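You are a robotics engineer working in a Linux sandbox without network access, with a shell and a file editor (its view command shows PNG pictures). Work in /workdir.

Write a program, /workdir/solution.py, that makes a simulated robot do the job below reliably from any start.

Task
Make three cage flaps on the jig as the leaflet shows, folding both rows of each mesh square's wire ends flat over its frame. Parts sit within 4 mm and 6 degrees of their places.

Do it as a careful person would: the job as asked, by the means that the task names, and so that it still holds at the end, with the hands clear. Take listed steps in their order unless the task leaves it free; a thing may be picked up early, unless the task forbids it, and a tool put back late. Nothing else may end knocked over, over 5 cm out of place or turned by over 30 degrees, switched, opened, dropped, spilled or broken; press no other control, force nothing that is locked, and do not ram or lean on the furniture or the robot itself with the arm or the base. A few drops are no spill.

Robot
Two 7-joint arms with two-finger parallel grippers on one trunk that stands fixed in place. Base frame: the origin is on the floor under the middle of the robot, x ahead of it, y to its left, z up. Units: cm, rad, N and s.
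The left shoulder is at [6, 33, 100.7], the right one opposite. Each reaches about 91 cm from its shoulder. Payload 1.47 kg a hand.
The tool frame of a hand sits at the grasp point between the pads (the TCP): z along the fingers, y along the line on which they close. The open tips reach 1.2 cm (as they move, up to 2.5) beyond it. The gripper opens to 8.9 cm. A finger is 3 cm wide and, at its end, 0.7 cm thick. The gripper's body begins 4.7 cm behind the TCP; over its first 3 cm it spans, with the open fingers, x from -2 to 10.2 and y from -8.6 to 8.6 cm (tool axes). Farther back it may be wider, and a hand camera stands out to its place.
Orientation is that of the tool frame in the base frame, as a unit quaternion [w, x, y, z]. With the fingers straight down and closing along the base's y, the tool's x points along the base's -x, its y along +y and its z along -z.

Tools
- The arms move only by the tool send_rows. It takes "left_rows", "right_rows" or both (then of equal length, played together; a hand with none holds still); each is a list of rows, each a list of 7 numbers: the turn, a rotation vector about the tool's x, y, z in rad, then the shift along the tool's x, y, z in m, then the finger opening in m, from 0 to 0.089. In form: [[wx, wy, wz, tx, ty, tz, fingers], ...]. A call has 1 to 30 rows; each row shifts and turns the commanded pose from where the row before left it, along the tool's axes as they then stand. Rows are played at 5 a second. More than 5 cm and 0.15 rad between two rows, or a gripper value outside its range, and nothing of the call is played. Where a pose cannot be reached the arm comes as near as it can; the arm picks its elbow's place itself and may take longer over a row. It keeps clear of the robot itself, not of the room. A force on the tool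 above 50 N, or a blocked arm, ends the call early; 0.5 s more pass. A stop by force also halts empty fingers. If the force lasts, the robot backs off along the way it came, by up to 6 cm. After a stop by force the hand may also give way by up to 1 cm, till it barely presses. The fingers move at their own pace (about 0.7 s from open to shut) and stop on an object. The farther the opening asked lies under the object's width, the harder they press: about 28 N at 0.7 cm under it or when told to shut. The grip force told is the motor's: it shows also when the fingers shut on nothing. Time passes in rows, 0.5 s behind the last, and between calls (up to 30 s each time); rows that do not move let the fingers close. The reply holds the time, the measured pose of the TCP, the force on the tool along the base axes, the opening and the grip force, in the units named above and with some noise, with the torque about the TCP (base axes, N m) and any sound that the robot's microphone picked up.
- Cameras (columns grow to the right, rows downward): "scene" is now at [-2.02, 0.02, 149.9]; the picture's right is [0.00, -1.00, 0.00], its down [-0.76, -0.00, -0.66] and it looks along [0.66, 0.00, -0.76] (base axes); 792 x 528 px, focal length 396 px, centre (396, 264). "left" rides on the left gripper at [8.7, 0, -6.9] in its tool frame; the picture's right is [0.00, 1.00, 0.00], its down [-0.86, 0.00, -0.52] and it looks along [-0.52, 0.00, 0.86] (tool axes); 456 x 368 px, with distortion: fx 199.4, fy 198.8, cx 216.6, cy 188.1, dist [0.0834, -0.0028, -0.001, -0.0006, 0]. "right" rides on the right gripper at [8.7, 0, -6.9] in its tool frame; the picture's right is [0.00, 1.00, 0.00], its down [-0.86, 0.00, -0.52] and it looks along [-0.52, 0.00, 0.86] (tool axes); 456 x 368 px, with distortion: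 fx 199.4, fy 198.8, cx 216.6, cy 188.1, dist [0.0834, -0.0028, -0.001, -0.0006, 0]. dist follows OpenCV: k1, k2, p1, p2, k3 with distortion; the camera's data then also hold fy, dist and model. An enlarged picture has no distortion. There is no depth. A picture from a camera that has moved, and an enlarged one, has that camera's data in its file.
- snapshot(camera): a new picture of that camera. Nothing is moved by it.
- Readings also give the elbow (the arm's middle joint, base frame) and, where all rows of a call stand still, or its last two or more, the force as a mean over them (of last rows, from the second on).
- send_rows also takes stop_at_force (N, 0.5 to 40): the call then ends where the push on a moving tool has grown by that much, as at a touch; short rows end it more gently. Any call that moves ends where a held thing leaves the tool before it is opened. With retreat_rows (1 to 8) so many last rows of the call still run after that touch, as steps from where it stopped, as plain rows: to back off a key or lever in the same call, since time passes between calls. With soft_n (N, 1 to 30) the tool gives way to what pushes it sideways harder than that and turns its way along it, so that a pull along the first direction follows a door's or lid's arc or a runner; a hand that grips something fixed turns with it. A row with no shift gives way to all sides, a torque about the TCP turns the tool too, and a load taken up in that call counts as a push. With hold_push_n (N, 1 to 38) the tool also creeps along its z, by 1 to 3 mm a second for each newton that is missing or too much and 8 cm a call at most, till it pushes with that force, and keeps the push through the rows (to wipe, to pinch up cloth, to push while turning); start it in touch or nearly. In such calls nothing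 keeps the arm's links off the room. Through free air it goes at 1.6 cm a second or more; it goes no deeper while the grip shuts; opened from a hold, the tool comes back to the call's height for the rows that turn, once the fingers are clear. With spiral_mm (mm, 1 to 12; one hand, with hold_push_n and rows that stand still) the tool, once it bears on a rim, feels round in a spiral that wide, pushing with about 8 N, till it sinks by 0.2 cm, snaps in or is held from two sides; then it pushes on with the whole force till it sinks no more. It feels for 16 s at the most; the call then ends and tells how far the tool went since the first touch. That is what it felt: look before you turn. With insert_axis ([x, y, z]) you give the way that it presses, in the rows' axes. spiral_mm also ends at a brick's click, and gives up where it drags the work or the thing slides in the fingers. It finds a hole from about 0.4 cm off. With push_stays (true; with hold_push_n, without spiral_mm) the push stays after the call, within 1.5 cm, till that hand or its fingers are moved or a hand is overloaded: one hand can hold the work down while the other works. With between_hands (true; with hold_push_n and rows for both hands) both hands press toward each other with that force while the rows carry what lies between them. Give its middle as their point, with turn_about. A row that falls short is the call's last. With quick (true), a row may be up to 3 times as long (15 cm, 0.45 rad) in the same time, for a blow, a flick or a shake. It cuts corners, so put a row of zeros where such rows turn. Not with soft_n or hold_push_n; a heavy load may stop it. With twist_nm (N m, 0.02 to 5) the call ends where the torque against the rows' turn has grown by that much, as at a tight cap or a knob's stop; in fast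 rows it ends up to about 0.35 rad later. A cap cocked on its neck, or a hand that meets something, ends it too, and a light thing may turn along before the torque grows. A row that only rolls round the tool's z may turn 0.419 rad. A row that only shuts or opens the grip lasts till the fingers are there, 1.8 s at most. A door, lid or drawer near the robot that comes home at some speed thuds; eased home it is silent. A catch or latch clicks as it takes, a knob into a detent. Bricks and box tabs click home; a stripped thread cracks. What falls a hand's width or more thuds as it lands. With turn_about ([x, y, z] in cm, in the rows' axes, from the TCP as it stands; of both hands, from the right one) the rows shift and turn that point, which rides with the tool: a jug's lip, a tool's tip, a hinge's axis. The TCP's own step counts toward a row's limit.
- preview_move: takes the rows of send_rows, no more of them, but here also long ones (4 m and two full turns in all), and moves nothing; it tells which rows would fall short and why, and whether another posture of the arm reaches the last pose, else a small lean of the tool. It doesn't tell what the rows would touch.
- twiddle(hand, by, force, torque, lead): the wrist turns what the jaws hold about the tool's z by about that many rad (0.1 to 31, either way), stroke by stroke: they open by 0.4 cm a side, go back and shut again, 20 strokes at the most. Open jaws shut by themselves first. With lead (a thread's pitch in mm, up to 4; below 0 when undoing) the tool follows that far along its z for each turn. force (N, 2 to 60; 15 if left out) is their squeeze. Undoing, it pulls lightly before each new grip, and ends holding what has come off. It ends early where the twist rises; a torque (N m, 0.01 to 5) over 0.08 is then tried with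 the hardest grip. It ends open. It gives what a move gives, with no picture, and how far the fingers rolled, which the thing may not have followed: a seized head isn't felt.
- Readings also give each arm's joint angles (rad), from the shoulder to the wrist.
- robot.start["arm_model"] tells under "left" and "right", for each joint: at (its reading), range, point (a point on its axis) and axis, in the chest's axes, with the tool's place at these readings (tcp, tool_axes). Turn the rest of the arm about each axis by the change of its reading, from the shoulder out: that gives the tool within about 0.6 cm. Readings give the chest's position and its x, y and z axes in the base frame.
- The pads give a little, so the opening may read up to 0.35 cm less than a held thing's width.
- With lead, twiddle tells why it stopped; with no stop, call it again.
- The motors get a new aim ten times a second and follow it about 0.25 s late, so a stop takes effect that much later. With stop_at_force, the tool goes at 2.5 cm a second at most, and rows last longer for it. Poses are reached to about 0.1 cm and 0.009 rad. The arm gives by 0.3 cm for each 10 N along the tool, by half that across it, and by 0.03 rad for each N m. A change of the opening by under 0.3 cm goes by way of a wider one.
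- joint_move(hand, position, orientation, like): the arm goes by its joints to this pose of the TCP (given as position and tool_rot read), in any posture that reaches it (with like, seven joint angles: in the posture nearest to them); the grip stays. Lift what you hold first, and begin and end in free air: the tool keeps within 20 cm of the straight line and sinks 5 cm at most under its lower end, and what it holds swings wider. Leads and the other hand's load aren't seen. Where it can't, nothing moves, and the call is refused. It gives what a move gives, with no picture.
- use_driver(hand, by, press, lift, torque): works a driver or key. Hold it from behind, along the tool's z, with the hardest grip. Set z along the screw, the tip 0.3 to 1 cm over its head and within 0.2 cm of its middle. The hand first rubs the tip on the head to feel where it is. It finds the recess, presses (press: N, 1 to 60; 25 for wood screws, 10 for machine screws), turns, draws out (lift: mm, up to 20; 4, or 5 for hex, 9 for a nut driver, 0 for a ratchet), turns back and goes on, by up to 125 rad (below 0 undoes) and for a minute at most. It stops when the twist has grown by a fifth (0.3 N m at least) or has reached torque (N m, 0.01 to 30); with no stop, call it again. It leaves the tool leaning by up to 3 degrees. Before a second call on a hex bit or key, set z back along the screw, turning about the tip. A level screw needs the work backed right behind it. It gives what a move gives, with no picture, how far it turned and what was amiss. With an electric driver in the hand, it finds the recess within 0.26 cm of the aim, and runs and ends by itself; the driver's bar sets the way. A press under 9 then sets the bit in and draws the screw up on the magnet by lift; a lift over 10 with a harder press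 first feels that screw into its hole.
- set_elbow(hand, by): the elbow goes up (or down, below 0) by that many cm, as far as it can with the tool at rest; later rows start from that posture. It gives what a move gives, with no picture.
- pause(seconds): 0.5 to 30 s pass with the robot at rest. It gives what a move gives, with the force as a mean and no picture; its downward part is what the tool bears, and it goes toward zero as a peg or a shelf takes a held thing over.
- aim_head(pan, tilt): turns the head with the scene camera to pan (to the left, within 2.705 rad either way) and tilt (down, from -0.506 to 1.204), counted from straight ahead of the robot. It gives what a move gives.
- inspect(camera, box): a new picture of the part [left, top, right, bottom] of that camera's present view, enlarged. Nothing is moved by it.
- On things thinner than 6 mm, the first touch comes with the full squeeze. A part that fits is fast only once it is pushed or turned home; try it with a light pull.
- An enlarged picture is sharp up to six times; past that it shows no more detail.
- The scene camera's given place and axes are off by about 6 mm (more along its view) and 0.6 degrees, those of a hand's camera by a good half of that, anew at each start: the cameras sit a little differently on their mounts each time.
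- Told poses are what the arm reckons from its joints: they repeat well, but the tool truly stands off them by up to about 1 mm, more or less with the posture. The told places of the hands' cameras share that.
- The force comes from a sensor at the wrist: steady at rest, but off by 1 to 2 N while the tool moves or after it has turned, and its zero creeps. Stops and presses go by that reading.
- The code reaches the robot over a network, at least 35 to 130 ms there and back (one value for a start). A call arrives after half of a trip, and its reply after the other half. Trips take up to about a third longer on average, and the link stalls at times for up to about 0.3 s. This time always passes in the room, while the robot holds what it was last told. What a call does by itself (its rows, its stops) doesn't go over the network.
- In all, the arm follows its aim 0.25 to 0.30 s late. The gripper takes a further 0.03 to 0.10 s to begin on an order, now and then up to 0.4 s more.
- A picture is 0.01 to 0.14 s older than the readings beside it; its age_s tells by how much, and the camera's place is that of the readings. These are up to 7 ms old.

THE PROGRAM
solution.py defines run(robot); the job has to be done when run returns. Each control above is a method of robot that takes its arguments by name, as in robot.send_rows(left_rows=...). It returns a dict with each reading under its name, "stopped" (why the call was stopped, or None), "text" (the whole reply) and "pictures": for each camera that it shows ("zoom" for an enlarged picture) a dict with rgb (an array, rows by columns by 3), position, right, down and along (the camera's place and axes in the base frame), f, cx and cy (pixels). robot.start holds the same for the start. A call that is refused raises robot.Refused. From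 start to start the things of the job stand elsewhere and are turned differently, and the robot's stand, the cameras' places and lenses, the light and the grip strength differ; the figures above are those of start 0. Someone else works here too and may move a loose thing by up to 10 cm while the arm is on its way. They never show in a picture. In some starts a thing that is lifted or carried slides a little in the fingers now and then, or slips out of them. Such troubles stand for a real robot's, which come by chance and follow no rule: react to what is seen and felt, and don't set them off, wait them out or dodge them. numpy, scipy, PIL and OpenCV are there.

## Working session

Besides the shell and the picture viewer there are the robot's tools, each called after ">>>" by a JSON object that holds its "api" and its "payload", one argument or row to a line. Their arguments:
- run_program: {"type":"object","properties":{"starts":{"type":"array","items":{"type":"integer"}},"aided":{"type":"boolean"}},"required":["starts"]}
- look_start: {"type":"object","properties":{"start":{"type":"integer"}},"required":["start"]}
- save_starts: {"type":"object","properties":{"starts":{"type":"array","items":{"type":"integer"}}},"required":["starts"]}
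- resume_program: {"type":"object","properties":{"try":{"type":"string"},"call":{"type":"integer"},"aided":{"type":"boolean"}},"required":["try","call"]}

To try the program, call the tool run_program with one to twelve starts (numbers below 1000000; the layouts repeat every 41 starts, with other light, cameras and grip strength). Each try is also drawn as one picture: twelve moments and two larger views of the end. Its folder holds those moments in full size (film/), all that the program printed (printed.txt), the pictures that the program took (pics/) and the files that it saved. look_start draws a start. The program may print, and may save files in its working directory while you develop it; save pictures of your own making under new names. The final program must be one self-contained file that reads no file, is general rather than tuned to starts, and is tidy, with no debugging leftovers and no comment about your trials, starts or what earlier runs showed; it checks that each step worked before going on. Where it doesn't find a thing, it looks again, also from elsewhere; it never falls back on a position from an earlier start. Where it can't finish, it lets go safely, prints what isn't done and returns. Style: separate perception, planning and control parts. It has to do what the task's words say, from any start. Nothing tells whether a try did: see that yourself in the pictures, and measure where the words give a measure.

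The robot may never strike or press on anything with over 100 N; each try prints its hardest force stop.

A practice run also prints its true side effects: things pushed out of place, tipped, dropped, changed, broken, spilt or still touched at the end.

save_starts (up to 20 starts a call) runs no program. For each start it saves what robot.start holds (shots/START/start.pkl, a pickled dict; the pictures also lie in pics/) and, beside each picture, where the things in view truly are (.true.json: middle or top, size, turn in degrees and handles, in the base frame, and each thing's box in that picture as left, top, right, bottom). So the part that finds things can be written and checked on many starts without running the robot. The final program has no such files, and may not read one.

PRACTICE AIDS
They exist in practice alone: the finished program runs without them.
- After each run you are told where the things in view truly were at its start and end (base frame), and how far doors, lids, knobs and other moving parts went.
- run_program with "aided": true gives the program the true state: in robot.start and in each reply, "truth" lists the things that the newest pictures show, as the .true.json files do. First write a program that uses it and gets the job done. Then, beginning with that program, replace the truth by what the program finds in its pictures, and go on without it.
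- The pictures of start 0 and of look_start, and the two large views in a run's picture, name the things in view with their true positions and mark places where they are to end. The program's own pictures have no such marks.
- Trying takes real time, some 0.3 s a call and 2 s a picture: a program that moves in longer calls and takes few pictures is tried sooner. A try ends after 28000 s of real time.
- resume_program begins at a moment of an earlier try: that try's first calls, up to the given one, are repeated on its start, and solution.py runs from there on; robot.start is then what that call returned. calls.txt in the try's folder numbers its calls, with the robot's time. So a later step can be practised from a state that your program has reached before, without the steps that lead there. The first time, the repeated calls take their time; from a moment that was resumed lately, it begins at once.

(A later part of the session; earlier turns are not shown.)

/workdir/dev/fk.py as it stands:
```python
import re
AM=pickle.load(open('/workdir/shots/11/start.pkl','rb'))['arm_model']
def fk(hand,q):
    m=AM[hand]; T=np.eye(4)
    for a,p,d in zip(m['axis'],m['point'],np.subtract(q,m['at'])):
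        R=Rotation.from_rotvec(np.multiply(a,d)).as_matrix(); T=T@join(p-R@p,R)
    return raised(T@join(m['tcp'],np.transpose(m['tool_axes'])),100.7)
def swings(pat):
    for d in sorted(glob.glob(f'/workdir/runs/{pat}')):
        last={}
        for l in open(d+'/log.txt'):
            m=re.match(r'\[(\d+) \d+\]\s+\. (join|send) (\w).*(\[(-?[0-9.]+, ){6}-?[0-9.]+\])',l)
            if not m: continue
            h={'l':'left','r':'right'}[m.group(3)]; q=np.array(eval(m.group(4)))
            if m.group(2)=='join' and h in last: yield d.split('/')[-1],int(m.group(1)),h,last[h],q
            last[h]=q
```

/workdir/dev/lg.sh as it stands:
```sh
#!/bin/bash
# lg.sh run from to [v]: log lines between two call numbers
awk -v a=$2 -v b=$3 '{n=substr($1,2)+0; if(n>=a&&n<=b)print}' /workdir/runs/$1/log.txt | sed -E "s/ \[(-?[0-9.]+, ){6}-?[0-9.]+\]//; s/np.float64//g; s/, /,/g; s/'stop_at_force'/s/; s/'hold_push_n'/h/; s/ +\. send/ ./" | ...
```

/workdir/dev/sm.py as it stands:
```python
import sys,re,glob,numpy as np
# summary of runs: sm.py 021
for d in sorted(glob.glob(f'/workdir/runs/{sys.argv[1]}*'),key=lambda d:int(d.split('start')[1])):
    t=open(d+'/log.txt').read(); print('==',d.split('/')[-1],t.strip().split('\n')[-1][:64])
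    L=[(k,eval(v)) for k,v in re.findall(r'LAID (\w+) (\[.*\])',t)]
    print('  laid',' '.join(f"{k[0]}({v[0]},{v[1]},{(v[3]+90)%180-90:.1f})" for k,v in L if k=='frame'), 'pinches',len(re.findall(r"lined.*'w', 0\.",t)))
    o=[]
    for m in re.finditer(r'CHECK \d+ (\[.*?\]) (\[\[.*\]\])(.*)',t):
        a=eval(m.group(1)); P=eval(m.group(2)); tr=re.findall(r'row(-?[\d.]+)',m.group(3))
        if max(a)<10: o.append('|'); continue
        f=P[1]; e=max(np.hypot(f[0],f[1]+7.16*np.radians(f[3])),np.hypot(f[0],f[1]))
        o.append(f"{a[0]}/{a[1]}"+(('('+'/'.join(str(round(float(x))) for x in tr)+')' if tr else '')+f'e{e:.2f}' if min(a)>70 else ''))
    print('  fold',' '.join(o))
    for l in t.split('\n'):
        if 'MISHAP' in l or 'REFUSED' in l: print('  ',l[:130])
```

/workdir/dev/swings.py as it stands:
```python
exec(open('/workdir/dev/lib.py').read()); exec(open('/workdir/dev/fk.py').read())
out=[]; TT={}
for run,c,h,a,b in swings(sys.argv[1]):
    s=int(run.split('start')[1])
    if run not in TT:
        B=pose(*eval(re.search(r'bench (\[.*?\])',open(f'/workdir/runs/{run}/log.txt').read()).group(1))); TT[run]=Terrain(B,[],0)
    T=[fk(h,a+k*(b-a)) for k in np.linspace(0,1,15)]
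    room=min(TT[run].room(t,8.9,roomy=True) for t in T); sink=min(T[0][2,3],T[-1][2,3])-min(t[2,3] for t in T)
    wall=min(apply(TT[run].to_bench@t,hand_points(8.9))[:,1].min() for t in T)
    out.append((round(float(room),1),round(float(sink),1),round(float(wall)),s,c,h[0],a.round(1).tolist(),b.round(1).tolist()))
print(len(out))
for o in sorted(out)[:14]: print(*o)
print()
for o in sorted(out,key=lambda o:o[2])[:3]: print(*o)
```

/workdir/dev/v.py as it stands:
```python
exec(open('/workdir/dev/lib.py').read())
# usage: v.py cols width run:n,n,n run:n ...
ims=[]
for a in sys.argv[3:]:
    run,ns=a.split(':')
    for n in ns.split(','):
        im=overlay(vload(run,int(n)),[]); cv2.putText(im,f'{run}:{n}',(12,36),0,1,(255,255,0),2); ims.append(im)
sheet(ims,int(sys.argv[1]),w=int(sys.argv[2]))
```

>>> {"api": "run_program", "payload": {
  "starts": [52,89,25,26,27,41,42,43,44,45]
}}

```text
start 52: the program ran to its end; ended at 366 s after 300 calls; force stops 0; side effects: none; picture: runs/025_start52/film.png
truly, at the start (base frame, cm): pronged mesh square middle [72.0, -7.5, 75.4], turned -19.0 degrees; bent flap frame middle [89.3, -22.5, 77.3], turned -135.0 degrees; pronged mesh square middle [75.7, -23.3, 75.4], turned -135.0 degrees; bent flap frame middle [44.8, -67.0, 77.3], turned -135.0 degrees; pronged mesh square middle [25.8, -52.4, 75.4], turned 46.0 degrees; bent flap frame middle [36.5, -75.3, 77.3], turned -135.0 degrees
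truly, at the end (base frame, cm): pronged mesh square middle [44.1, -47.7, 78.4], turned -135.0 degrees; bent flap frame middle [49.3, -52.5, 78.5], turned -134.0 degrees; pronged mesh square middle [53.0, -39.0, 78.4], turned -135.0 degrees; bent flap frame middle [67.1, -34.9, 78.5], turned -135.0 degrees; pronged mesh square middle [61.8, -30.1, 78.4], turned 45.0 degrees; bent flap frame middle [58.2, -43.9, 78.5], turned -135.0 degrees; row of wire ends middle [46.3, -45.5, 78.6], turned to 97.7 degrees (shut -30.0, open 105.0); row of wire ends middle [41.8, -50.0, 78.6], turned to 98.3 degrees (shut -30.0, open 105.0)
truly, parts that move: row of wire ends turns from -30 (shut) to 105 (open) degrees: -0 at the start, -0 to -0 on the way, 0 at the end; row of wire ends turns from -30 (shut) to 105 (open) degrees: 0 at the start, 0 to 0 on the way, 0 at the end; row of wire ends turns from -30 (shut) to 105 (open) degrees: -0 at the start, -0 to -0 on the way, -0 at the end; row of wire ends turns from -30 (shut) to 105 (open) degrees: 0 at the start, 0 to 0 on the way, 0 at the end; row of wire ends turns from -30 (shut) to 105 (open) degrees: -0 at the start, -0 to -0 on the way, -0 at the end; row of wire ends turns from -30 (shut) to 105 (open) degrees: 0 at the start, 0 to 0 on the way, 0 at the end; row of wire ends turns from -30 (shut) to 105 (open) degrees: -0 at the start, -0 to -0 on the way, -0 at the end; row of wire ends turns from -30 (shut) to 105 (open) degrees: 0 at the start, 0 to 0 on the way, 0 at the end
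Trying again: the mesh is no longer where it was
The middle flap: done
The left flap: done
The right flap: done

start 89: the program ran to its end; ended at 354 s after 288 calls; force stops 0; side effects: none; picture: runs/025_start89/film.png
truly, at the start (base frame, cm): pronged mesh square middle [68.8, -12.9, 75.4], turned -88.0 degrees; bent flap frame middle [89.3, -22.5, 77.3], turned -135.0 degrees; pronged mesh square middle [75.7, -23.3, 75.4], turned -135.0 degrees; bent flap frame middle [44.8, -67.0, 77.3], turned -135.0 degrees; pronged mesh square middle [22.7, -65.2, 75.4], turned 138.0 degrees; bent flap frame middle [36.5, -75.3, 77.3], turned -135.0 degrees
truly, at the end (base frame, cm): pronged mesh square middle [44.1, -47.8, 78.4], turned -135.0 degrees; bent flap frame middle [49.3, -52.5, 78.5], turned -134.0 degrees; pronged mesh square middle [53.0, -38.9, 78.4], turned -135.0 degrees; bent flap frame middle [67.1, -34.8, 78.5], turned -135.0 degrees; pronged mesh square middle [61.8, -30.1, 78.4], turned -135.0 degrees; bent flap frame middle [58.2, -43.8, 78.5], turned -135.0 degrees; row of wire ends middle [46.4, -45.5, 78.6], turned to 96.8 degrees (shut -30.0, open 105.0); row of wire ends middle [41.9, -50.0, 78.6], turned to 100.4 degrees (shut -30.0, open 105.0)
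truly, parts that move: row of wire ends turns from -30 (shut) to 105 (open) degrees: 0 at the start, 0 to 0 on the way, 0 at the end; row of wire ends turns from -30 (shut) to 105 (open) degrees: 0 at the start, 0 to 0 on the way, 0 at the end; row of wire ends turns from -30 (shut) to 105 (open) degrees: -0 at the start, -0 to -0 on the way, 0 at the end; row of wire ends turns from -30 (shut) to 105 (open) degrees: -0 at the start, -0 to -0 on the way, -0 at the end; row of wire ends turns from -30 (shut) to 105 (open) degrees: 0 at the start, 0 to 0 on the way, 0 at the end; row of wire ends turns from -30 (shut) to 105 (open) degrees: 0 at the start, 0 to 0 on the way, 0 at the end; row of wire ends turns from -30 (shut) to 105 (open) degrees: 0 at the start, 0 to 0 on the way, 0 at the end; row of wire ends turns from -30 (shut) to 105 (open) degrees: 0 at the start, 0 to 0 on the way, 0 at the end
The middle flap: done
The left flap: done
The right flap: done

start 25: the program ran to its end; ended at 345 s after 287 calls; force stops 0; side effects: none; picture: runs/025_start25/film.png
truly, at the start (base frame, cm): pronged mesh square middle [60.4, 29.9, 75.4], turned 174.0 degrees; bent flap frame middle [79.1, 32.3, 77.3], turned -90.0 degrees; pronged mesh square middle [73.3, 22.7, 75.4], turned 41.0 degrees; bent flap frame middle [79.1, -30.7, 77.3], turned -90.0 degrees; pronged mesh square middle [62.9, -36.8, 75.4], turned 94.0 degrees; bent flap frame middle [79.1, -42.4, 77.3], turned -90.0 degrees; flap jig middle [68.5, -4.3, 77.1], turned -90.0 degrees
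truly, at the end (base frame, cm): pronged mesh square middle [65.0, 7.6, 78.4], turned 90.0 degrees; bent flap frame middle [72.0, 7.9, 78.5], turned -90.0 degrees; pronged mesh square middle [64.9, -5.1, 78.4], turned 90.0 degrees; bent flap frame middle [72.1, -17.3, 78.5], turned -90.0 degrees; pronged mesh square middle [65.0, -17.6, 78.4], turned 90.0 degrees; bent flap frame middle [71.9, -5.0, 78.5], turned -90.0 degrees
truly, parts that move: row of wire ends turns from -30 (shut) to 105 (open) degrees: 0 at the start, 0 to 0.4 on the way, 0.4 at the end; row of wire ends turns from -30 (shut) to 105 (open) degrees: -0 at the start, -0 to -0 on the way, -0 at the end; row of wire ends turns from -30 (shut) to 105 (open) degrees: 0 at the start, 0 to 0 on the way, 0 at the end; row of wire ends turns from -30 (shut) to 105 (open) degrees: -0 at the start, -0 to -0 on the way, 0 at the end; row of wire ends turns from -30 (shut) to 105 (open) degrees: 0 at the start, 0 to 0 on the way, -0 at the end; row of wire ends turns from -30 (shut) to 105 (open) degrees: -0 at the start, -0 to -0 on the way, -0 at the end; row of wire ends turns from -30 (shut) to 105 (open) degrees: 0 at the start, 0 to 0 on the way, 0 at the end; row of wire ends turns from -30 (shut) to 105 (open) degrees: -0 at the start, -0 to -0 on the way, -0 at the end
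The middle flap: done
The left flap: done
The right flap: done

start 26: the program ran to its end; ended at 505 s after 458 calls; force stops 0; side effects: none; picture: runs/025_start26/film.png
truly, at the start (base frame, cm): pronged mesh square middle [64.3, 43.8, 75.4], turned -10.0 degrees; bent flap frame middle [79.1, 42.3, 77.3], turned -90.0 degrees; pronged mesh square middle [78.8, 33.6, 75.4], turned -177.0 degrees; bent flap frame middle [79.1, -20.7, 77.3], turned -90.0 degrees; pronged mesh square middle [55.0, -31.3, 75.4], turned -14.0 degrees; bent flap frame middle [79.1, -32.4, 77.3], turned -90.0 degrees; flap jig middle [68.5, 5.8, 77.1], turned -90.0 degrees
truly, at the end (base frame, cm): pronged mesh square middle [65.1, 5.0, 78.4], turned -90.0 degrees; bent flap frame middle [72.9, 25.7, 76.1], turned -91.0 degrees; pronged mesh square middle [65.1, 17.5, 78.4], turned -90.0 degrees; bent flap frame middle [72.2, 5.3, 78.5], turned -90.0 degrees; pronged mesh square middle [65.1, -7.5, 78.4], turned -90.0 degrees; bent flap frame middle [79.1, -32.4, 77.3], turned -90.0 degrees
truly, parts that move: row of wire ends turns from -30 (shut) to 105 (open) degrees: -0 at the start, -0 to -0 on the way, 0 at the end; row of wire ends turns from -30 (shut) to 105 (open) degrees: 0 at the start, 0 to 0 on the way, 0 at the end; row of wire ends turns from -30 (shut) to 105 (open) degrees: -0 at the start, -0 to 0.1 on the way, 0.1 at the end; row of wire ends turns from -30 (shut) to 105 (open) degrees: -0 at the start, -0 to -0 on the way, 0 at the end; row of wire ends turns from -30 (shut) to 105 (open) degrees: 0 at the start, 0 to 0 on the way, -0 at the end; row of wire ends turns from -30 (shut) to 105 (open) degrees: -0 at the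 start, -0 to -0 on the way, 0 at the end; row of wire ends turns from -30 (shut) to 105 (open) degrees: 0 at the start, 0 to 0 on the way, 0 at the end; row of wire ends turns from -30 (shut) to 105 (open) degrees: 0 at the start, 0 to 0 on the way, 0 at the end
Trying again: the mesh did not drop into its place
Trying again: the mesh did not drop into its place
Trying again: the mesh did not drop into its place
Trying again: the mesh did not drop into its place
Trying again: the mesh did not drop into its place
Trying again: the mesh did not drop into its place
Trying again: the mesh did not drop into its place
Trying again: the mesh did not drop into its place
Trying again: the mesh did not drop into its place
Trying again: the frame is no longer where it was
Not finished: too many steps failed
The middle flap: rows not folded
The left flap: frame not laid, rows not folded
The right flap: frame not laid, rows not folded

start 27: the program ran to its end; ended at 355 s after 290 calls; force stops 0; side effects: none; picture: runs/025_start27/film.png
truly, at the start (base frame, cm): pronged mesh square middle [59.0, 22.0, 75.4], turned -90.0 degrees; bent flap frame middle [79.1, 32.3, 77.3], turned -90.0 degrees; pronged mesh square middle [61.4, 33.6, 75.4], turned -135.0 degrees; bent flap frame middle [79.1, -30.7, 77.3], turned -90.0 degrees; pronged mesh square middle [57.8, -42.6, 75.4], turned 83.0 degrees; bent flap frame middle [79.1, -42.4, 77.3], turned -90.0 degrees; row of wire ends middle [59.0, 25.6, 76.1], turned to -0.0 degrees (shut -30.0, open 105.0); flap jig middle [68.5, -4.3, 77.1], turned -90.0 degrees; cage flap job board middle [78.5, -5.0, 75.6], turned -90.0 degrees; row of wire ends middle [57.4, -46.2, 76.1], turned to 0.0 degrees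 (shut -30.0, open 105.0)
truly, at the end (base frame, cm): pronged mesh square middle [65.0, -5.1, 78.4], turned -90.0 degrees; bent flap frame middle [72.0, 7.9, 78.5], turned -90.0 degrees; pronged mesh square middle [64.9, 7.6, 78.4], turned -90.0 degrees; bent flap frame middle [72.0, -17.2, 78.5], turned -89.0 degrees; pronged mesh square middle [64.9, -17.6, 78.4], turned 90.0 degrees; bent flap frame middle [72.1, -4.7, 78.5], turned -90.0 degrees
truly, parts that move: row of wire ends turns from -30 (shut) to 105 (open) degrees: -0 at the start, -0 to -0 on the way, -0 at the end; row of wire ends turns from -30 (shut) to 105 (open) degrees: 0 at the start, 0 to 0 on the way, 0 at the end; row of wire ends turns from -30 (shut) to 105 (open) degrees: 0 at the start, 0 to 0 on the way, -0 at the end; row of wire ends turns from -30 (shut) to 105 (open) degrees: 0 at the start, 0 to 0 on the way, 0 at the end; row of wire ends turns from -30 (shut) to 105 (open) degrees: -0 at the start, -0 to -0 on the way, -0 at the end; row of wire ends turns from -30 (shut) to 105 (open) degrees: 0 at the start, 0 to 0 on the way, 0 at the end; row of wire ends turns from -30 (shut) to 105 (open) degrees: -0 at the start, -0 to -0 on the way, 0 at the end; row of wire ends turns from -30 (shut) to 105 (open) degrees: -0 at the start, -0 to -0 on the way, -0 at the end
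The middle flap: done
The left flap: done
The right flap: done

start 41: the program ran to its end; ended at 348 s after 292 calls; force stops 0; side effects: none; picture: runs/025_start41/film.png
truly, at the start (base frame, cm): pronged mesh square middle [58.0, 39.7, 75.4], turned 48.0 degrees; bent flap frame middle [79.1, 42.3, 77.3], turned -90.0 degrees; pronged mesh square middle [70.0, 32.0, 75.4], turned -90.0 degrees; bent flap frame middle [79.1, -20.7, 77.3], turned -90.0 degrees; pronged mesh square middle [60.6, -21.1, 75.4], turned 95.0 degrees; bent flap frame middle [79.1, -32.4, 77.3], turned -90.0 degrees; flap jig middle [68.5, 5.7, 77.1], turned -90.0 degrees; cage flap job board middle [78.5, 5.0, 75.6], turned -90.0 degrees
truly, at the end (base frame, cm): pronged mesh square middle [64.9, 5.1, 78.4], turned 90.0 degrees; bent flap frame middle [71.9, 18.0, 78.5], turned -89.0 degrees; pronged mesh square middle [64.9, 17.6, 78.4], turned -90.0 degrees; bent flap frame middle [71.9, 5.4, 78.5], turned -89.0 degrees; pronged mesh square middle [65.0, -7.6, 78.4], turned 90.0 degrees; bent flap frame middle [72.1, -7.3, 78.5], turned -90.0 degrees
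truly, parts that move: row of wire ends turns from -30 (shut) to 105 (open) degrees: -0 at the start, -0 to -0 on the way, 0 at the end; row of wire ends turns from -30 (shut) to 105 (open) degrees: -0 at the start, -0 to -0 on the way, -0 at the end; row of wire ends turns from -30 (shut) to 105 (open) degrees: 0 at the start, 0 to 0 on the way, 0 at the end; row of wire ends turns from -30 (shut) to 105 (open) degrees: 0 at the start, 0 to 0 on the way, 0 at the end; row of wire ends turns from -30 (shut) to 105 (open) degrees: -0 at the start, -0 to -0 on the way, -0 at the end; row of wire ends turns from -30 (shut) to 105 (open) degrees: 0 at the start, 0 to 0 on the way, 0 at the end; row of wire ends turns from -30 (shut) to 105 (open) degrees: -0 at the start, -0 to -0 on the way, -0 at the end; row of wire ends turns from -30 (shut) to 105 (open) degrees: 0 at the start, 0 to 0 on the way, 0 at the end
The middle flap: done
The left flap: done
The right flap: done

start 42: the program ran to its end; ended at 380 s after 296 calls; force stops 0; side effects: none; picture: runs/025_start42/film.png
truly, at the start (base frame, cm): pronged mesh square middle [56.5, 25.5, 75.4], turned -31.0 degrees; bent flap frame middle [79.1, 27.3, 77.3], turned -90.0 degrees; pronged mesh square middle [70.0, 17.0, 75.4], turned -90.0 degrees; bent flap frame middle [79.1, -35.7, 77.3], turned -90.0 degrees; pronged mesh square middle [56.0, -40.6, 75.4], turned -132.0 degrees; bent flap frame middle [79.1, -47.4, 77.3], turned -90.0 degrees; flap jig middle [68.5, -9.3, 77.1], turned -90.0 degrees
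truly, at the end (base frame, cm): pronged mesh square middle [64.9, -22.5, 78.4], turned -90.0 degrees; bent flap frame middle [72.1, 3.0, 78.5], turned -89.0 degrees; pronged mesh square middle [64.9, 2.6, 78.4], turned -90.0 degrees; bent flap frame middle [71.9, -22.2, 78.5], turned -90.0 degrees; pronged mesh square middle [64.9, -10.0, 78.4], turned -91.0 degrees; bent flap frame middle [72.1, -9.9, 78.5], turned -91.0 degrees
truly, parts that move: row of wire ends turns from -30 (shut) to 105 (open) degrees: -0 at the start, -0 to -0 on the way, 0 at the end; row of wire ends turns from -30 (shut) to 105 (open) degrees: 0 at the start, 0 to 0 on the way, 0 at the end; row of wire ends turns from -30 (shut) to 105 (open) degrees: 0 at the start, 0 to 0 on the way, -0 at the end; row of wire ends turns from -30 (shut) to 105 (open) degrees: -0 at the start, -0 to -0 on the way, 0 at the end; row of wire ends turns from -30 (shut) to 105 (open) degrees: -0 at the start, -0 to -0 on the way, 0 at the end; row of wire ends turns from -30 (shut) to 105 (open) degrees: -0 at the start, -0 to -0 on the way, -0 at the end; row of wire ends turns from -30 (shut) to 105 (open) degrees: 0 at the start, 0 to 0 on the way, -0 at the end; row of wire ends turns from -30 (shut) to 105 (open) degrees: -0 at the start, -0 to -0 on the way, -0 at the end
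The middle flap: done
The left flap: done
The right flap: done

start 43: the program ran to its end; ended at 352 s after 290 calls; force stops 0; side effects: none; picture: runs/025_start43/film.png
truly, at the start (base frame, cm): pronged mesh square middle [54.4, 35.5, 75.4], turned 166.0 degrees; bent flap frame middle [79.1, 37.3, 77.3], turned -90.0 degrees; pronged mesh square middle [70.0, 27.0, 75.4], turned -90.0 degrees; bent flap frame middle [79.1, -25.7, 77.3], turned -90.0 degrees; pronged mesh square middle [55.9, -38.7, 75.4], turned 80.0 degrees; bent flap frame middle [79.1, -37.4, 77.3], turned -90.0 degrees; flap jig middle [68.5, 0.7, 77.1], turned -90.0 degrees
truly, at the end (base frame, cm): pronged mesh square middle [64.9, 0.1, 78.4], turned 90.0 degrees; bent flap frame middle [72.0, 13.0, 78.5], turned -89.0 degrees; pronged mesh square middle [64.9, 12.6, 78.4], turned -90.0 degrees; bent flap frame middle [72.0, 0.5, 78.5], turned -90.0 degrees; pronged mesh square middle [65.0, -12.6, 78.4], turned 90.0 degrees; bent flap frame middle [72.1, -12.3, 78.5], turned -90.0 degrees
truly, parts that move: row of wire ends turns from -30 (shut) to 105 (open) degrees: -0 at the start, -0 to -0 on the way, 0 at the end; row of wire ends turns from -30 (shut) to 105 (open) degrees: -0 at the start, -0 to -0 on the way, -0 at the end; row of wire ends turns from -30 (shut) to 105 (open) degrees: -0 at the start, -0 to -0 on the way, -0 at the end; row of wire ends turns from -30 (shut) to 105 (open) degrees: 0 at the start, 0 to 0 on the way, 0 at the end; row of wire ends turns from -30 (shut) to 105 (open) degrees: -0 at the start, -0 to -0 on the way, -0 at the end; row of wire ends turns from -30 (shut) to 105 (open) degrees: 0 at the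 start, 0 to 0 on the way, 0 at the end; row of wire ends turns from -30 (shut) to 105 (open) degrees: -0 at the start, -0 to -0 on the way, -0 at the end; row of wire ends turns from -30 (shut) to 105 (open) degrees: -0 at the start, -0 to -0 on the way, -0 at the end
The middle flap: done
The left flap: done
The right flap: done

start 44: the program ran to its end; ended at 370 s after 295 calls; force stops 0; side effects: none; picture: runs/025_start44/film.png
truly, at the start (base frame, cm): pronged mesh square middle [54.5, 31.5, 75.4], turned -11.0 degrees; bent flap frame middle [79.1, 37.3, 77.3], turned -90.0 degrees; pronged mesh square middle [80.1, 27.1, 75.4], turned -99.0 degrees; bent flap frame middle [79.1, -25.7, 77.3], turned -90.0 degrees; pronged mesh square middle [63.5, -32.5, 75.4], turned -16.0 degrees; bent flap frame middle [79.1, -37.4, 77.3], turned -90.0 degrees; flap jig middle [68.5, 0.7, 77.1], turned -90.0 degrees
truly, at the end (base frame, cm): pronged mesh square middle [64.9, 12.6, 78.4], turned -90.0 degrees; bent flap frame middle [72.0, 12.9, 78.5], turned -90.0 degrees; pronged mesh square middle [64.9, 0.1, 78.4], turned -90.0 degrees; bent flap frame middle [72.0, -12.3, 78.5], turned -90.0 degrees; pronged mesh square middle [64.9, -12.6, 78.4], turned -90.0 degrees; bent flap frame middle [72.0, 0.5, 78.5], turned -89.0 degrees
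truly, parts that move: row of wire ends turns from -30 (shut) to 105 (open) degrees: -0 at the start, -0 to -0 on the way, -0 at the end; row of wire ends turns from -30 (shut) to 105 (open) degrees: 0 at the start, 0 to 0 on the way, 0 at the end; row of wire ends turns from -30 (shut) to 105 (open) degrees: 0 at the start, 0 to 0 on the way, 0 at the end; row of wire ends turns from -30 (shut) to 105 (open) degrees: -0 at the start, -0 to -0 on the way, -0 at the end; row of wire ends turns from -30 (shut) to 105 (open) degrees: 0 at the start, 0 to 0 on the way, 0 at the end; row of wire ends turns from -30 (shut) to 105 (open) degrees: -0 at the start, -0 to -0 on the way, -0 at the end; row of wire ends turns from -30 (shut) to 105 (open) degrees: 0 at the start, 0 to 0 on the way, 0 at the end; row of wire ends turns from -30 (shut) to 105 (open) degrees: 0 at the start, 0 to 0 on the way, 0 at the end
The middle flap: done
The left flap: done
The right flap: done

start 45: the program ran to its end; ended at 365 s after 284 calls; force stops 0; side effects: none; picture: runs/025_start45/film.png
truly, at the start (base frame, cm): pronged mesh square middle [58.6, 30.9, 75.4], turned -64.0 degrees; bent flap frame middle [79.1, 37.3, 77.3], turned -90.0 degrees; pronged mesh square middle [74.5, 26.2, 75.4], turned 100.0 degrees; bent flap frame middle [79.1, -25.7, 77.3], turned -90.0 degrees; pronged mesh square middle [54.3, -36.5, 75.4], turned 5.0 degrees; bent flap frame middle [79.1, -37.4, 77.3], turned -90.0 degrees
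truly, at the end (base frame, cm): pronged mesh square middle [64.9, 12.6, 78.4], turned -90.0 degrees; bent flap frame middle [72.0, 12.8, 78.5], turned -90.0 degrees; pronged mesh square middle [64.9, -0.1, 78.4], turned 90.0 degrees; bent flap frame middle [72.0, -12.3, 78.5], turned -90.0 degrees; pronged mesh square middle [64.9, -12.6, 78.4], turned 90.0 degrees; bent flap frame middle [72.1, 0.1, 78.5], turned -91.0 degrees
truly, parts that move: row of wire ends turns from -30 (shut) to 105 (open) degrees: 0 at the start, 0 to 0 on the way, 0 at the end; row of wire ends turns from -30 (shut) to 105 (open) degrees: 0 at the start, 0 to 0 on the way, 0 at the end; row of wire ends turns from -30 (shut) to 105 (open) degrees: -0 at the start, -0 to -0 on the way, -0 at the end; row of wire ends turns from -30 (shut) to 105 (open) degrees: -0 at the start, -0 to -0 on the way, -0 at the end; row of wire ends turns from -30 (shut) to 105 (open) degrees: 0 at the start, 0 to 0 on the way, 0 at the end; row of wire ends turns from -30 (shut) to 105 (open) degrees: 0 at the start, 0 to 0 on the way, 0 at the end; row of wire ends turns from -30 (shut) to 105 (open) degrees: -0 at the start, -0 to -0 on the way, -0 at the end; row of wire ends turns from -30 (shut) to 105 (open) degrees: 0 at the start, 0 to 0 on the way, 0 at the end
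The middle flap: done
The left flap: done
The right flap: done
```

```bash
cd /workdir; python3 dev/sm.py 025; python3 dev/swings.py '025*' | head -8
```

```text
== 025_start25 [287 345] cpu 10 j3 (0.279, 88) elbow (-31.7, 120)
  laid f(-0.26,0.11,-1.2) f(0.04,-0.09,-0.4) f(0.05,0.01,-0.1) pinches 0
  fold | 42/57 99/99e0.05 | 42/57 96/102e0.33 | 57/54 99/93e0.21 96/102e0.34 99/99e0.05
== 025_start26 [458 505] cpu 32 j3 (0.309, 51) elbow (-37.9, 32)
  laid f(0.08,0.01,0.0) pinches 2
  fold 
   [105 116] MISHAP in lay the mesh did not drop into its place
   [137 151] MISHAP in lay the mesh did not drop into its place
   [169 185] MISHAP in lay the mesh did not drop into its place
   [201 220] MISHAP in lay the mesh did not drop into its place
   [233 254] MISHAP in lay the mesh did not drop into its place
   [265 288] MISHAP in lay the mesh did not drop into its place
   [297 323] MISHAP in lay the mesh did not drop into its place
   [329 357] MISHAP in lay the mesh did not drop into its place
   [361 392] MISHAP in lay the mesh did not drop into its place
   [452 495] MISHAP in line_up the frame is no longer where it was
== 025_start27 [290 355] cpu 11 j3 (0.148, 11) elbow (-32.2, 134)
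  laid f(-0.0,0.02,-0.3) f(0.07,0.06,-0.5) f(-0.01,0.05,0.5) pinches 1
  fold | 48/54 99/96e0.20 | 51/63 99/96e0.10 | 57/57 99/93e0.21 99/96e0.10 99/96e0.20
== 025_start41 [292 348] cpu 10 j3 (0.129, 21) elbow (-38.1, 227)
  laid f(0.03,-0.02,0.1) f(-0.21,0.13,-0.8) f(0.05,-0.0,-0.7) pinches 1
  fold | 57/63 99/99e0.10 | 63/66 96/96e0.22 | 57/57 96/93e0.30 96/96e0.22 99/99e0.10
== 025_start42 [296 380] cpu 11 j3 (0.485, 124) elbow (-28.6, 132)
  laid f(0.06,-0.06,-0.6) f(0.08,-0.03,0.2) f(0.05,-0.06,-0.2) pinches 1
  fold | 36/54 99/96e0.23 | 42/51 99/96e0.14 | 60/51 99/90e0.25 96/96e0.13 99/96e0.23
== 025_start43 [290 352] cpu 11 j3 (0.272, 63) elbow (-34.9, 105)
  laid f(0.06,-0.1,-0.3) f(-0.01,-0.06,-0.2) f(0.07,-0.05,-0.8) pinches 1
  fold | 54/60 99/99e0.07 | 60/51 99/93e0.22 | 60/54 99/93e0.28 99/93e0.22 102/99e0.07
== 025_start44 [295 370] cpu 11 j3 (0.244, 95) elbow (-35.0, 138)
  laid f(0.08,-0.04,0.2) f(0.09,-0.05,-0.2) f(0.04,0.0,-0.2) pinches 2
  fold | 45/51 96/96e0.17 | 60/42 96/90e0.30 | 45/51 99/90e0.17 96/90e0.30 96/96e0.17
== 025_start45 [284 365] cpu 12 j3 (0.309, 115) elbow (-35.0, 116)
  laid f(0.08,-0.0,0.1) f(0.04,0.05,-0.9) f(0.05,-0.05,0.0) pinches 0
  fold | 48/57 96/96e0.16 | 39/51 96/99e0.15 | 45/54 96/93e0.12 99/99e0.14 96/96e0.16
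== 025_start52 [300 366] cpu 12 j3 (2.136, 209) elbow (-38.6, 25)
  laid f(0.11,0.01,-0.3) f(0.07,-0.1,0.3) f(0.03,0.01,-0.0) pinches 1
  fold | 51/54 99/99e0.21 | 39/60 96/105e0.19 | 45/57 99/102e0.08 96/105e0.19 99/99e0.21
   [70 77] MISHAP in line_up the mesh is no longer where it was
== 025_start89 [288 354] cpu 10 j3 (2.122, 200) elbow (-38.8, 25)
  laid f(0.08,-0.06,-0.9) f(0.01,-0.03,-0.2) f(-0.04,-0.04,-0.3) pinches 2
  fold | 48/63 96/99e0.23 | 45/63 99/96e0.11 | 57/63 102/96e0.12 99/96e0.11 96/102e0.23
255
3.6 0.6 4 89 14 r [0.6, 0.7, -0.3, 1.5, -0.3, 0.8, 1.4] [0.0, 0.5, -0.0, 1.8, 0.0, 0.9, 0.8]
4.3 0.2 3 27 14 l [0.3, 0.2, -0.1, 2.3, -0.2, 0.2, 0.4] [0.4, 0.7, 0.0, 1.4, -0.0, 1.1, 0.4]
4.3 3.2 4 89 175 r [-0.3, 0.4, 0.4, 1.8, -0.2, 0.9, 1.0] [0.6, 1.2, -0.4, 0.8, -0.4, 0.9, 1.4]
4.6 0.9 -46 42 125 r [0.7, 0.4, -0.5, 2.2, 0.2, 0.1, 0.1] [-0.2, 0.8, -0.0, 1.1, 0.0, 1.2, -0.2]
4.7 2.3 4 52 184 r [-0.2, 0.4, 0.2, 1.8, -0.1, 0.9, 0.9] [0.5, 1.2, -0.4, 0.8, -0.4, 0.9, 1.4]
4.8 0.4 5 45 14 l [0.1, 0.2, -0.0, 2.3, -0.1, 0.2, 0.2] [0.3, 0.6, 0.0, 1.5, -0.0, 1.0, 0.3]
5.0 0.2 -21 42 26 r [0.9, 1.0, -0.2, 1.0, -0.2, 0.9, 1.0] [0.2, 0.5, -0.0, 1.6, 0.0, 1.0, 0.2]
```

```bash
cd /workdir; W=170 bash dev/lg.sh 025_start26 0 137 | grep -v " \. " | cut -c1-150 | tail -32; W=200 bash dev/lg.sh 025_start26 380 458 | grep -E "LAID|plan|sweep|MISH|spot" | tail -12; W=170 bash dev/lg.sh 025_start25 110 145 | tail -14; python3 dev/v.py 3 500 025_start26:$(W=170 bash dev/lg.sh 025_start26 105 105 | grep -oP 'spot \K\d+'),$(W=170 bash dev/lg.sh 025_start26 440 458 | grep -oP '(spot|sweep) \K\d+' | tail -2 | paste -sd,)
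```

```text
[53 62]  watch 14 [65.04,5.07,78.2,0.12,0.24,0.29]
[55 63]  spot 15 True [65.08,5.06,80.81,-0.29,-0.02,-0.07] inhand [-0.04,-3.59,-2.85,-0.07,-0.37,-0.07] 
[58 66]  watch 16 [65.06,5.09,78.17,0.09,0.21,0.19]
[60 67]  spot 17 True [65.06,5.06,79.33,0.25,-0.11,-0.02] inhand [-0.03,-3.62,-2.85,-0.09,-0.45,-0.02] 
[69 77]  watch 18 [65.06,5.03,78.16,0.11,0.23,0.09]
[69 77]  spot 18 True [65.06,5.06,78.11,0.32,0.29,0.13] inhand  
[69 77] LAID mesh [-0.0,0.03,-0.05,0.2,0.06,0.04]
[69 77] plan ('left','mesh',[78.67,33.53,75.24,93.06],'->',(17.5),'w',0.1,[-0.0,3.6,2.83,180.0,0.0,-0.0],(3.95))
[74 84]  spot 19 True [81.49,31.58,75.18,102.95,-0.56,-0.1] inhand  
[80 90]  spot 20 True [81.5,31.56,75.14,103.01,-0.68,-0.21] inhand  
[80 90] lined ('left','mesh',[81.5,31.56,75.14,103.01],'->',(17.5),'w',0.1,[-0.0,3.94,2.97,180.0,0.0,8.0],(4.64))
[86 96]  spot 21 True [81.44,31.55,81.14,103.01,-0.04,-8.46] inhand [-0.04,3.54,-2.92,-179.9,0.6,-0.46] 
[89 100]  watch 22 [65.05,17.5,78.23,0.06,0.22,-0.13]
[91 102]  spot 23 True [65.15,17.46,80.8,179.89,0.13,0.27] inhand [0.02,3.57,-2.94,-180.0,0.59,-0.3] 
[94 104]  watch 24 [65.06,17.5,78.24,0.09,0.2,-0.11]
[96 105]  spot 25 True [64.99,17.53,79.36,-179.59,-0.01,0.27] inhand [0.04,3.58,-2.93,-179.94,0.57,-0.3] 
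[105 116]  watch 26 [65.05,17.51,78.18,0.08,0.2,0.11]
[105 116]  spot 26 True [64.99,17.55,78.56,-179.75,-4.5,-2.29] inhand  
[105 116] MISHAP in lay the mesh did not drop into its place
[110 120] sweep 27 [[64.88,17.6,78.67,90.28,-1.58,3.89]] 
[110 120] plan ('left','mesh',[64.88,17.6,78.67,90.28],'->',(17.5),'w',7.35,[1.56,-0.0,2.13,180.0,-10.0,-0.0],(1.31))
[114 126]  spot 28 True [64.95,17.67,78.57,-179.71,-4.1,-2.93] inhand  
[119 132]  spot 29 True [64.98,17.56,78.57,-179.74,-4.44,-2.33] inhand  
[119 132] lined ('left','mesh',[64.98,17.56,78.57,-179.74],'->',(17.5),'w',7.35,[-0.0,-0.0,1.89,180.0,0.0,-0.0],(0.09))
[125 139]  spot 30 True [65.07,17.49,81.13,-179.82,-4.13,-1.14] inhand [0.02,-0.08,-1.9,179.87,0.34,1.16] 
[128 141]  watch 31 [65.05,17.54,78.16,0.03,0.2,0.12]
[128 141]  spot 31 True [65.05,17.57,80.87,-179.85,-0.25,-0.16] inhand [0.02,-0.02,-1.92,179.92,0.32,1.1] 
[131 143]  watch 32 [65.05,17.53,78.19,0.05,0.24,0.22]
[131 143]  spot 32 True [65.06,17.56,79.34,-179.84,-0.16,-0.14] inhand [0.02,-0.04,-1.9,179.94,0.41,1.12] 
[137 151]  watch 33 [65.03,17.53,78.17,0.05,0.2,0.08]
[137 151]  spot 33 True [65.05,17.56,78.54,-179.55,-4.29,-2.26] inhand  
[137 151] MISHAP in lay the mesh did not drop into its place
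[420 458] plan ('right','frame',[72.15,-21.08,77.35,0.18],'->',(5.0),'w',6.88,[-0.58,0.0,1.66,-0.0,-10.0,-0.0],(1.81))
[425 464]  spot 96 True [72.01,-21.08,77.38,-0.42,-0.28,0.01] inhand  
[428 467]  spot 97 True [72.01,-21.08,77.37,-0.44,-0.22,0.04] inhand  
[434 474]  spot 98 True [72.0,-21.02,80.84,-0.25,-0.14,0.34] inhand [0.29,0.01,-1.78,0.09,10.07,0.21] 
[438 480]  spot 99 True [65.06,4.99,80.9,0.26,0.27,-0.05] inhand [0.29,0.03,-1.83,0.15,10.14,-0.01] 
[441 482]  spot 100 True [65.24,4.97,80.1,-0.24,-0.22,-0.1] inhand [0.31,0.0,-1.82,0.23,10.11,-0.11] 
[446 487]  spot 101 True [65.15,4.92,78.55,-0.31,-0.29,-0.12] inhand  
[446 487] LAID frame [0.08,0.01,0.28,0.02,-0.39,-0.09]
[446 487] plan ('left','frame',[71.92,41.95,77.35,-0.04],'->',(17.5),'w',6.88,[-0.25,0.0,1.42,0.0,0.0,-0.0],(1.33))
[452 495]  spot 102 False [71.92,41.95,77.35,-0.04,0.0,0.0] inhand  
[452 495] MISHAP in line_up the frame is no longer where it was
[457 500] sweep 103 [[65.79,25.65,76.41,-0.87,1.66,-4.37]] 
[133 154] . r 2  [64.83,-4.98,81.53] F [0.0,0.1,-0.3] o 6.92 10.3 
[135 155]  watch 33 [64.96,-5.01,78.01,-0.37,0.22,0.03]
[135 155]  spot 33 True [65.12,-4.98,80.13,-0.31,0.22,-0.0] inhand [0.2,0.03,-1.45,0.15,-0.12,-0.0] 
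[136 156] . r 2  [64.93,-5.0,81.58] F [-0.2,0.0,0.0] o 7.6 0.1 
[137 158] . r 4  [64.92,-4.91,83.85] F [-0.1,0.2,-0.1] o 7.6 0.1 
[138 159] . r 2  [64.9,-4.94,83.71] F [0.1,0.3,0.2] o 8.88 0.1 
[140 160]  watch 34 [64.98,-5.03,78.05,-0.35,0.18,-0.02]
[140 160]  spot 34 True [64.72,-4.92,78.34,-1.57,0.12,0.0] inhand  
[140 160] LAID frame [-0.26,0.11,0.29,-1.22,-0.06,0.02]
[140 160] plan ('left','frame',[72.19,32.23,77.21,0.6],'->',(7.5),'w',6.88,[-0.25,0.0,1.42,0.0,0.0,-0.0],(1.35))
[141 161] . r 2  [64.87,-4.93,86.1] F [0.0,0.3,0.1] o 8.88 0.1 
[142 164]    . join r 0  [31.99,-32.99,117.72] F [-0.2,-0.1,-0.1] o 8.88 0.0 
[143 166]    . join l 0  [71.9,32.23,86.03] F [-0.1,-0.2,0.0] o 8.88 0.1 
[144 167] . l 2  [71.9,32.24,83.59] F [0.0,0.1,-0.2] o 8.88 0.0 
```

View /tmp/m.png

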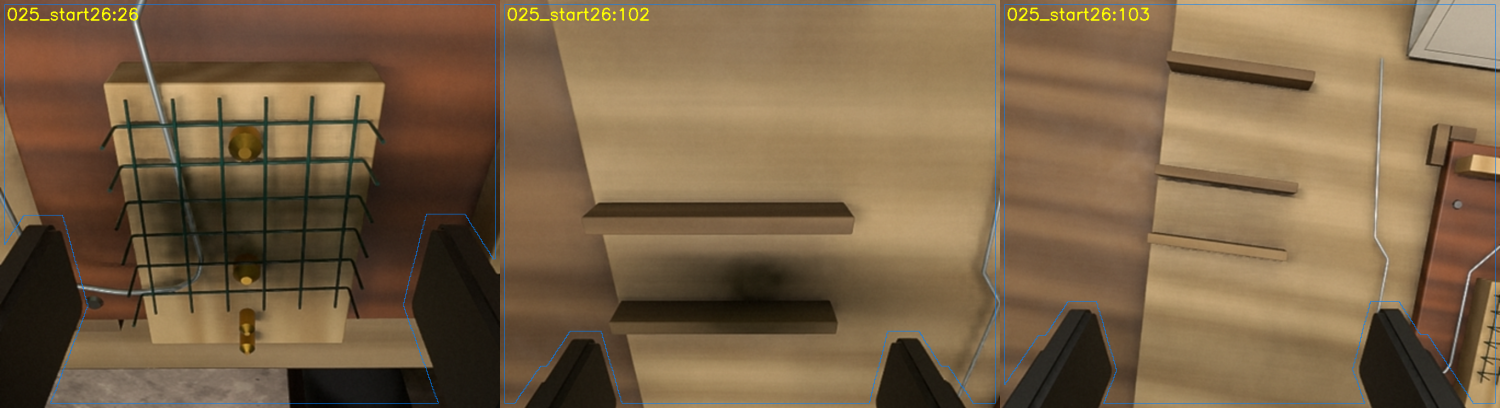

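```bash
cd /workdir; python3 dev/v.py 3 500 025_start26:19,20,21,22,23,25; W=170 bash dev/lg.sh 025_start26 80 90;  W=200 bash dev/lg.sh 025_start26 362 400 | grep -E "LAID|lined|spot"
```

```text
[80 90]  spot 20 True [81.5,31.56,75.14,103.01,-0.68,-0.21] inhand  
[80 90] lined ('left','mesh',[81.5,31.56,75.14,103.01],'->',(17.5),'w',0.1,[-0.0,3.94,2.97,180.0,0.0,8.0],(4.64))
[81 92] . l 7 {s: 4} [77.67,30.62,78.06] F [0.2,-0.1,-0.1] o 1.23 0.0 
[82 93] . l 2  [77.67,30.62,78.07] F [0.2,-0.1,0.1] o 0.08 20.0 
[83 94] . l 3 {s: 6} [77.62,30.62,79.52] F [-0.1,0.0,-0.7] o 0.08 20.7 
[84 95] . l 3  [77.65,30.63,83.61] F [0.1,0.3,-0.3] o 0.08 20.6 
[86 96]  spot 21 True [81.44,31.55,81.14,103.01,-0.04,-8.46] inhand [-0.04,3.54,-2.92,-179.9,0.6,-0.46] 
[87 100] . l 13  [65.11,13.93,83.84] F [0.2,0.3,-0.1] o 0.08 21.0 
[89 100]  watch 22 [65.05,17.5,78.23,0.06,0.22,-0.13]
[370 403]  spot 84 True [64.98,17.73,78.47,-179.99,-0.36,-5.14] inhand  
[375 409]  spot 85 True [65.08,17.59,78.45,-180.0,-0.69,-4.5] inhand  
[375 409] lined ('left','mesh',[65.08,17.59,78.45,-180.0],'->',(17.5),'w',7.35,[-0.0,-0.0,1.89,180.0,0.0,-0.0],(0.08))
[381 415]  spot 86 True [65.16,17.62,81.1,179.96,-0.01,-4.75] inhand [-0.03,-0.02,-1.82,179.98,0.45,-0.16] 
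[384 417]  spot 87 True [65.04,17.59,80.82,179.91,-0.2,-0.26] inhand [-0.04,-0.02,-1.83,179.91,0.38,-0.26] 
[387 420]  spot 88 True [65.08,17.53,79.29,179.92,-0.18,-0.26] inhand [-0.03,-0.01,-1.83,179.92,0.4,-0.26] 
[393 427]  spot 89 True [65.03,17.51,78.15,179.96,-0.32,-0.09] inhand  
[393 427] LAID mesh [-0.0,-0.01,-0.04,179.92,-0.08,-0.01]
[399 435]  spot 90 True [55.02,-31.38,75.19,75.38,-0.08,-0.29] inhand  
```

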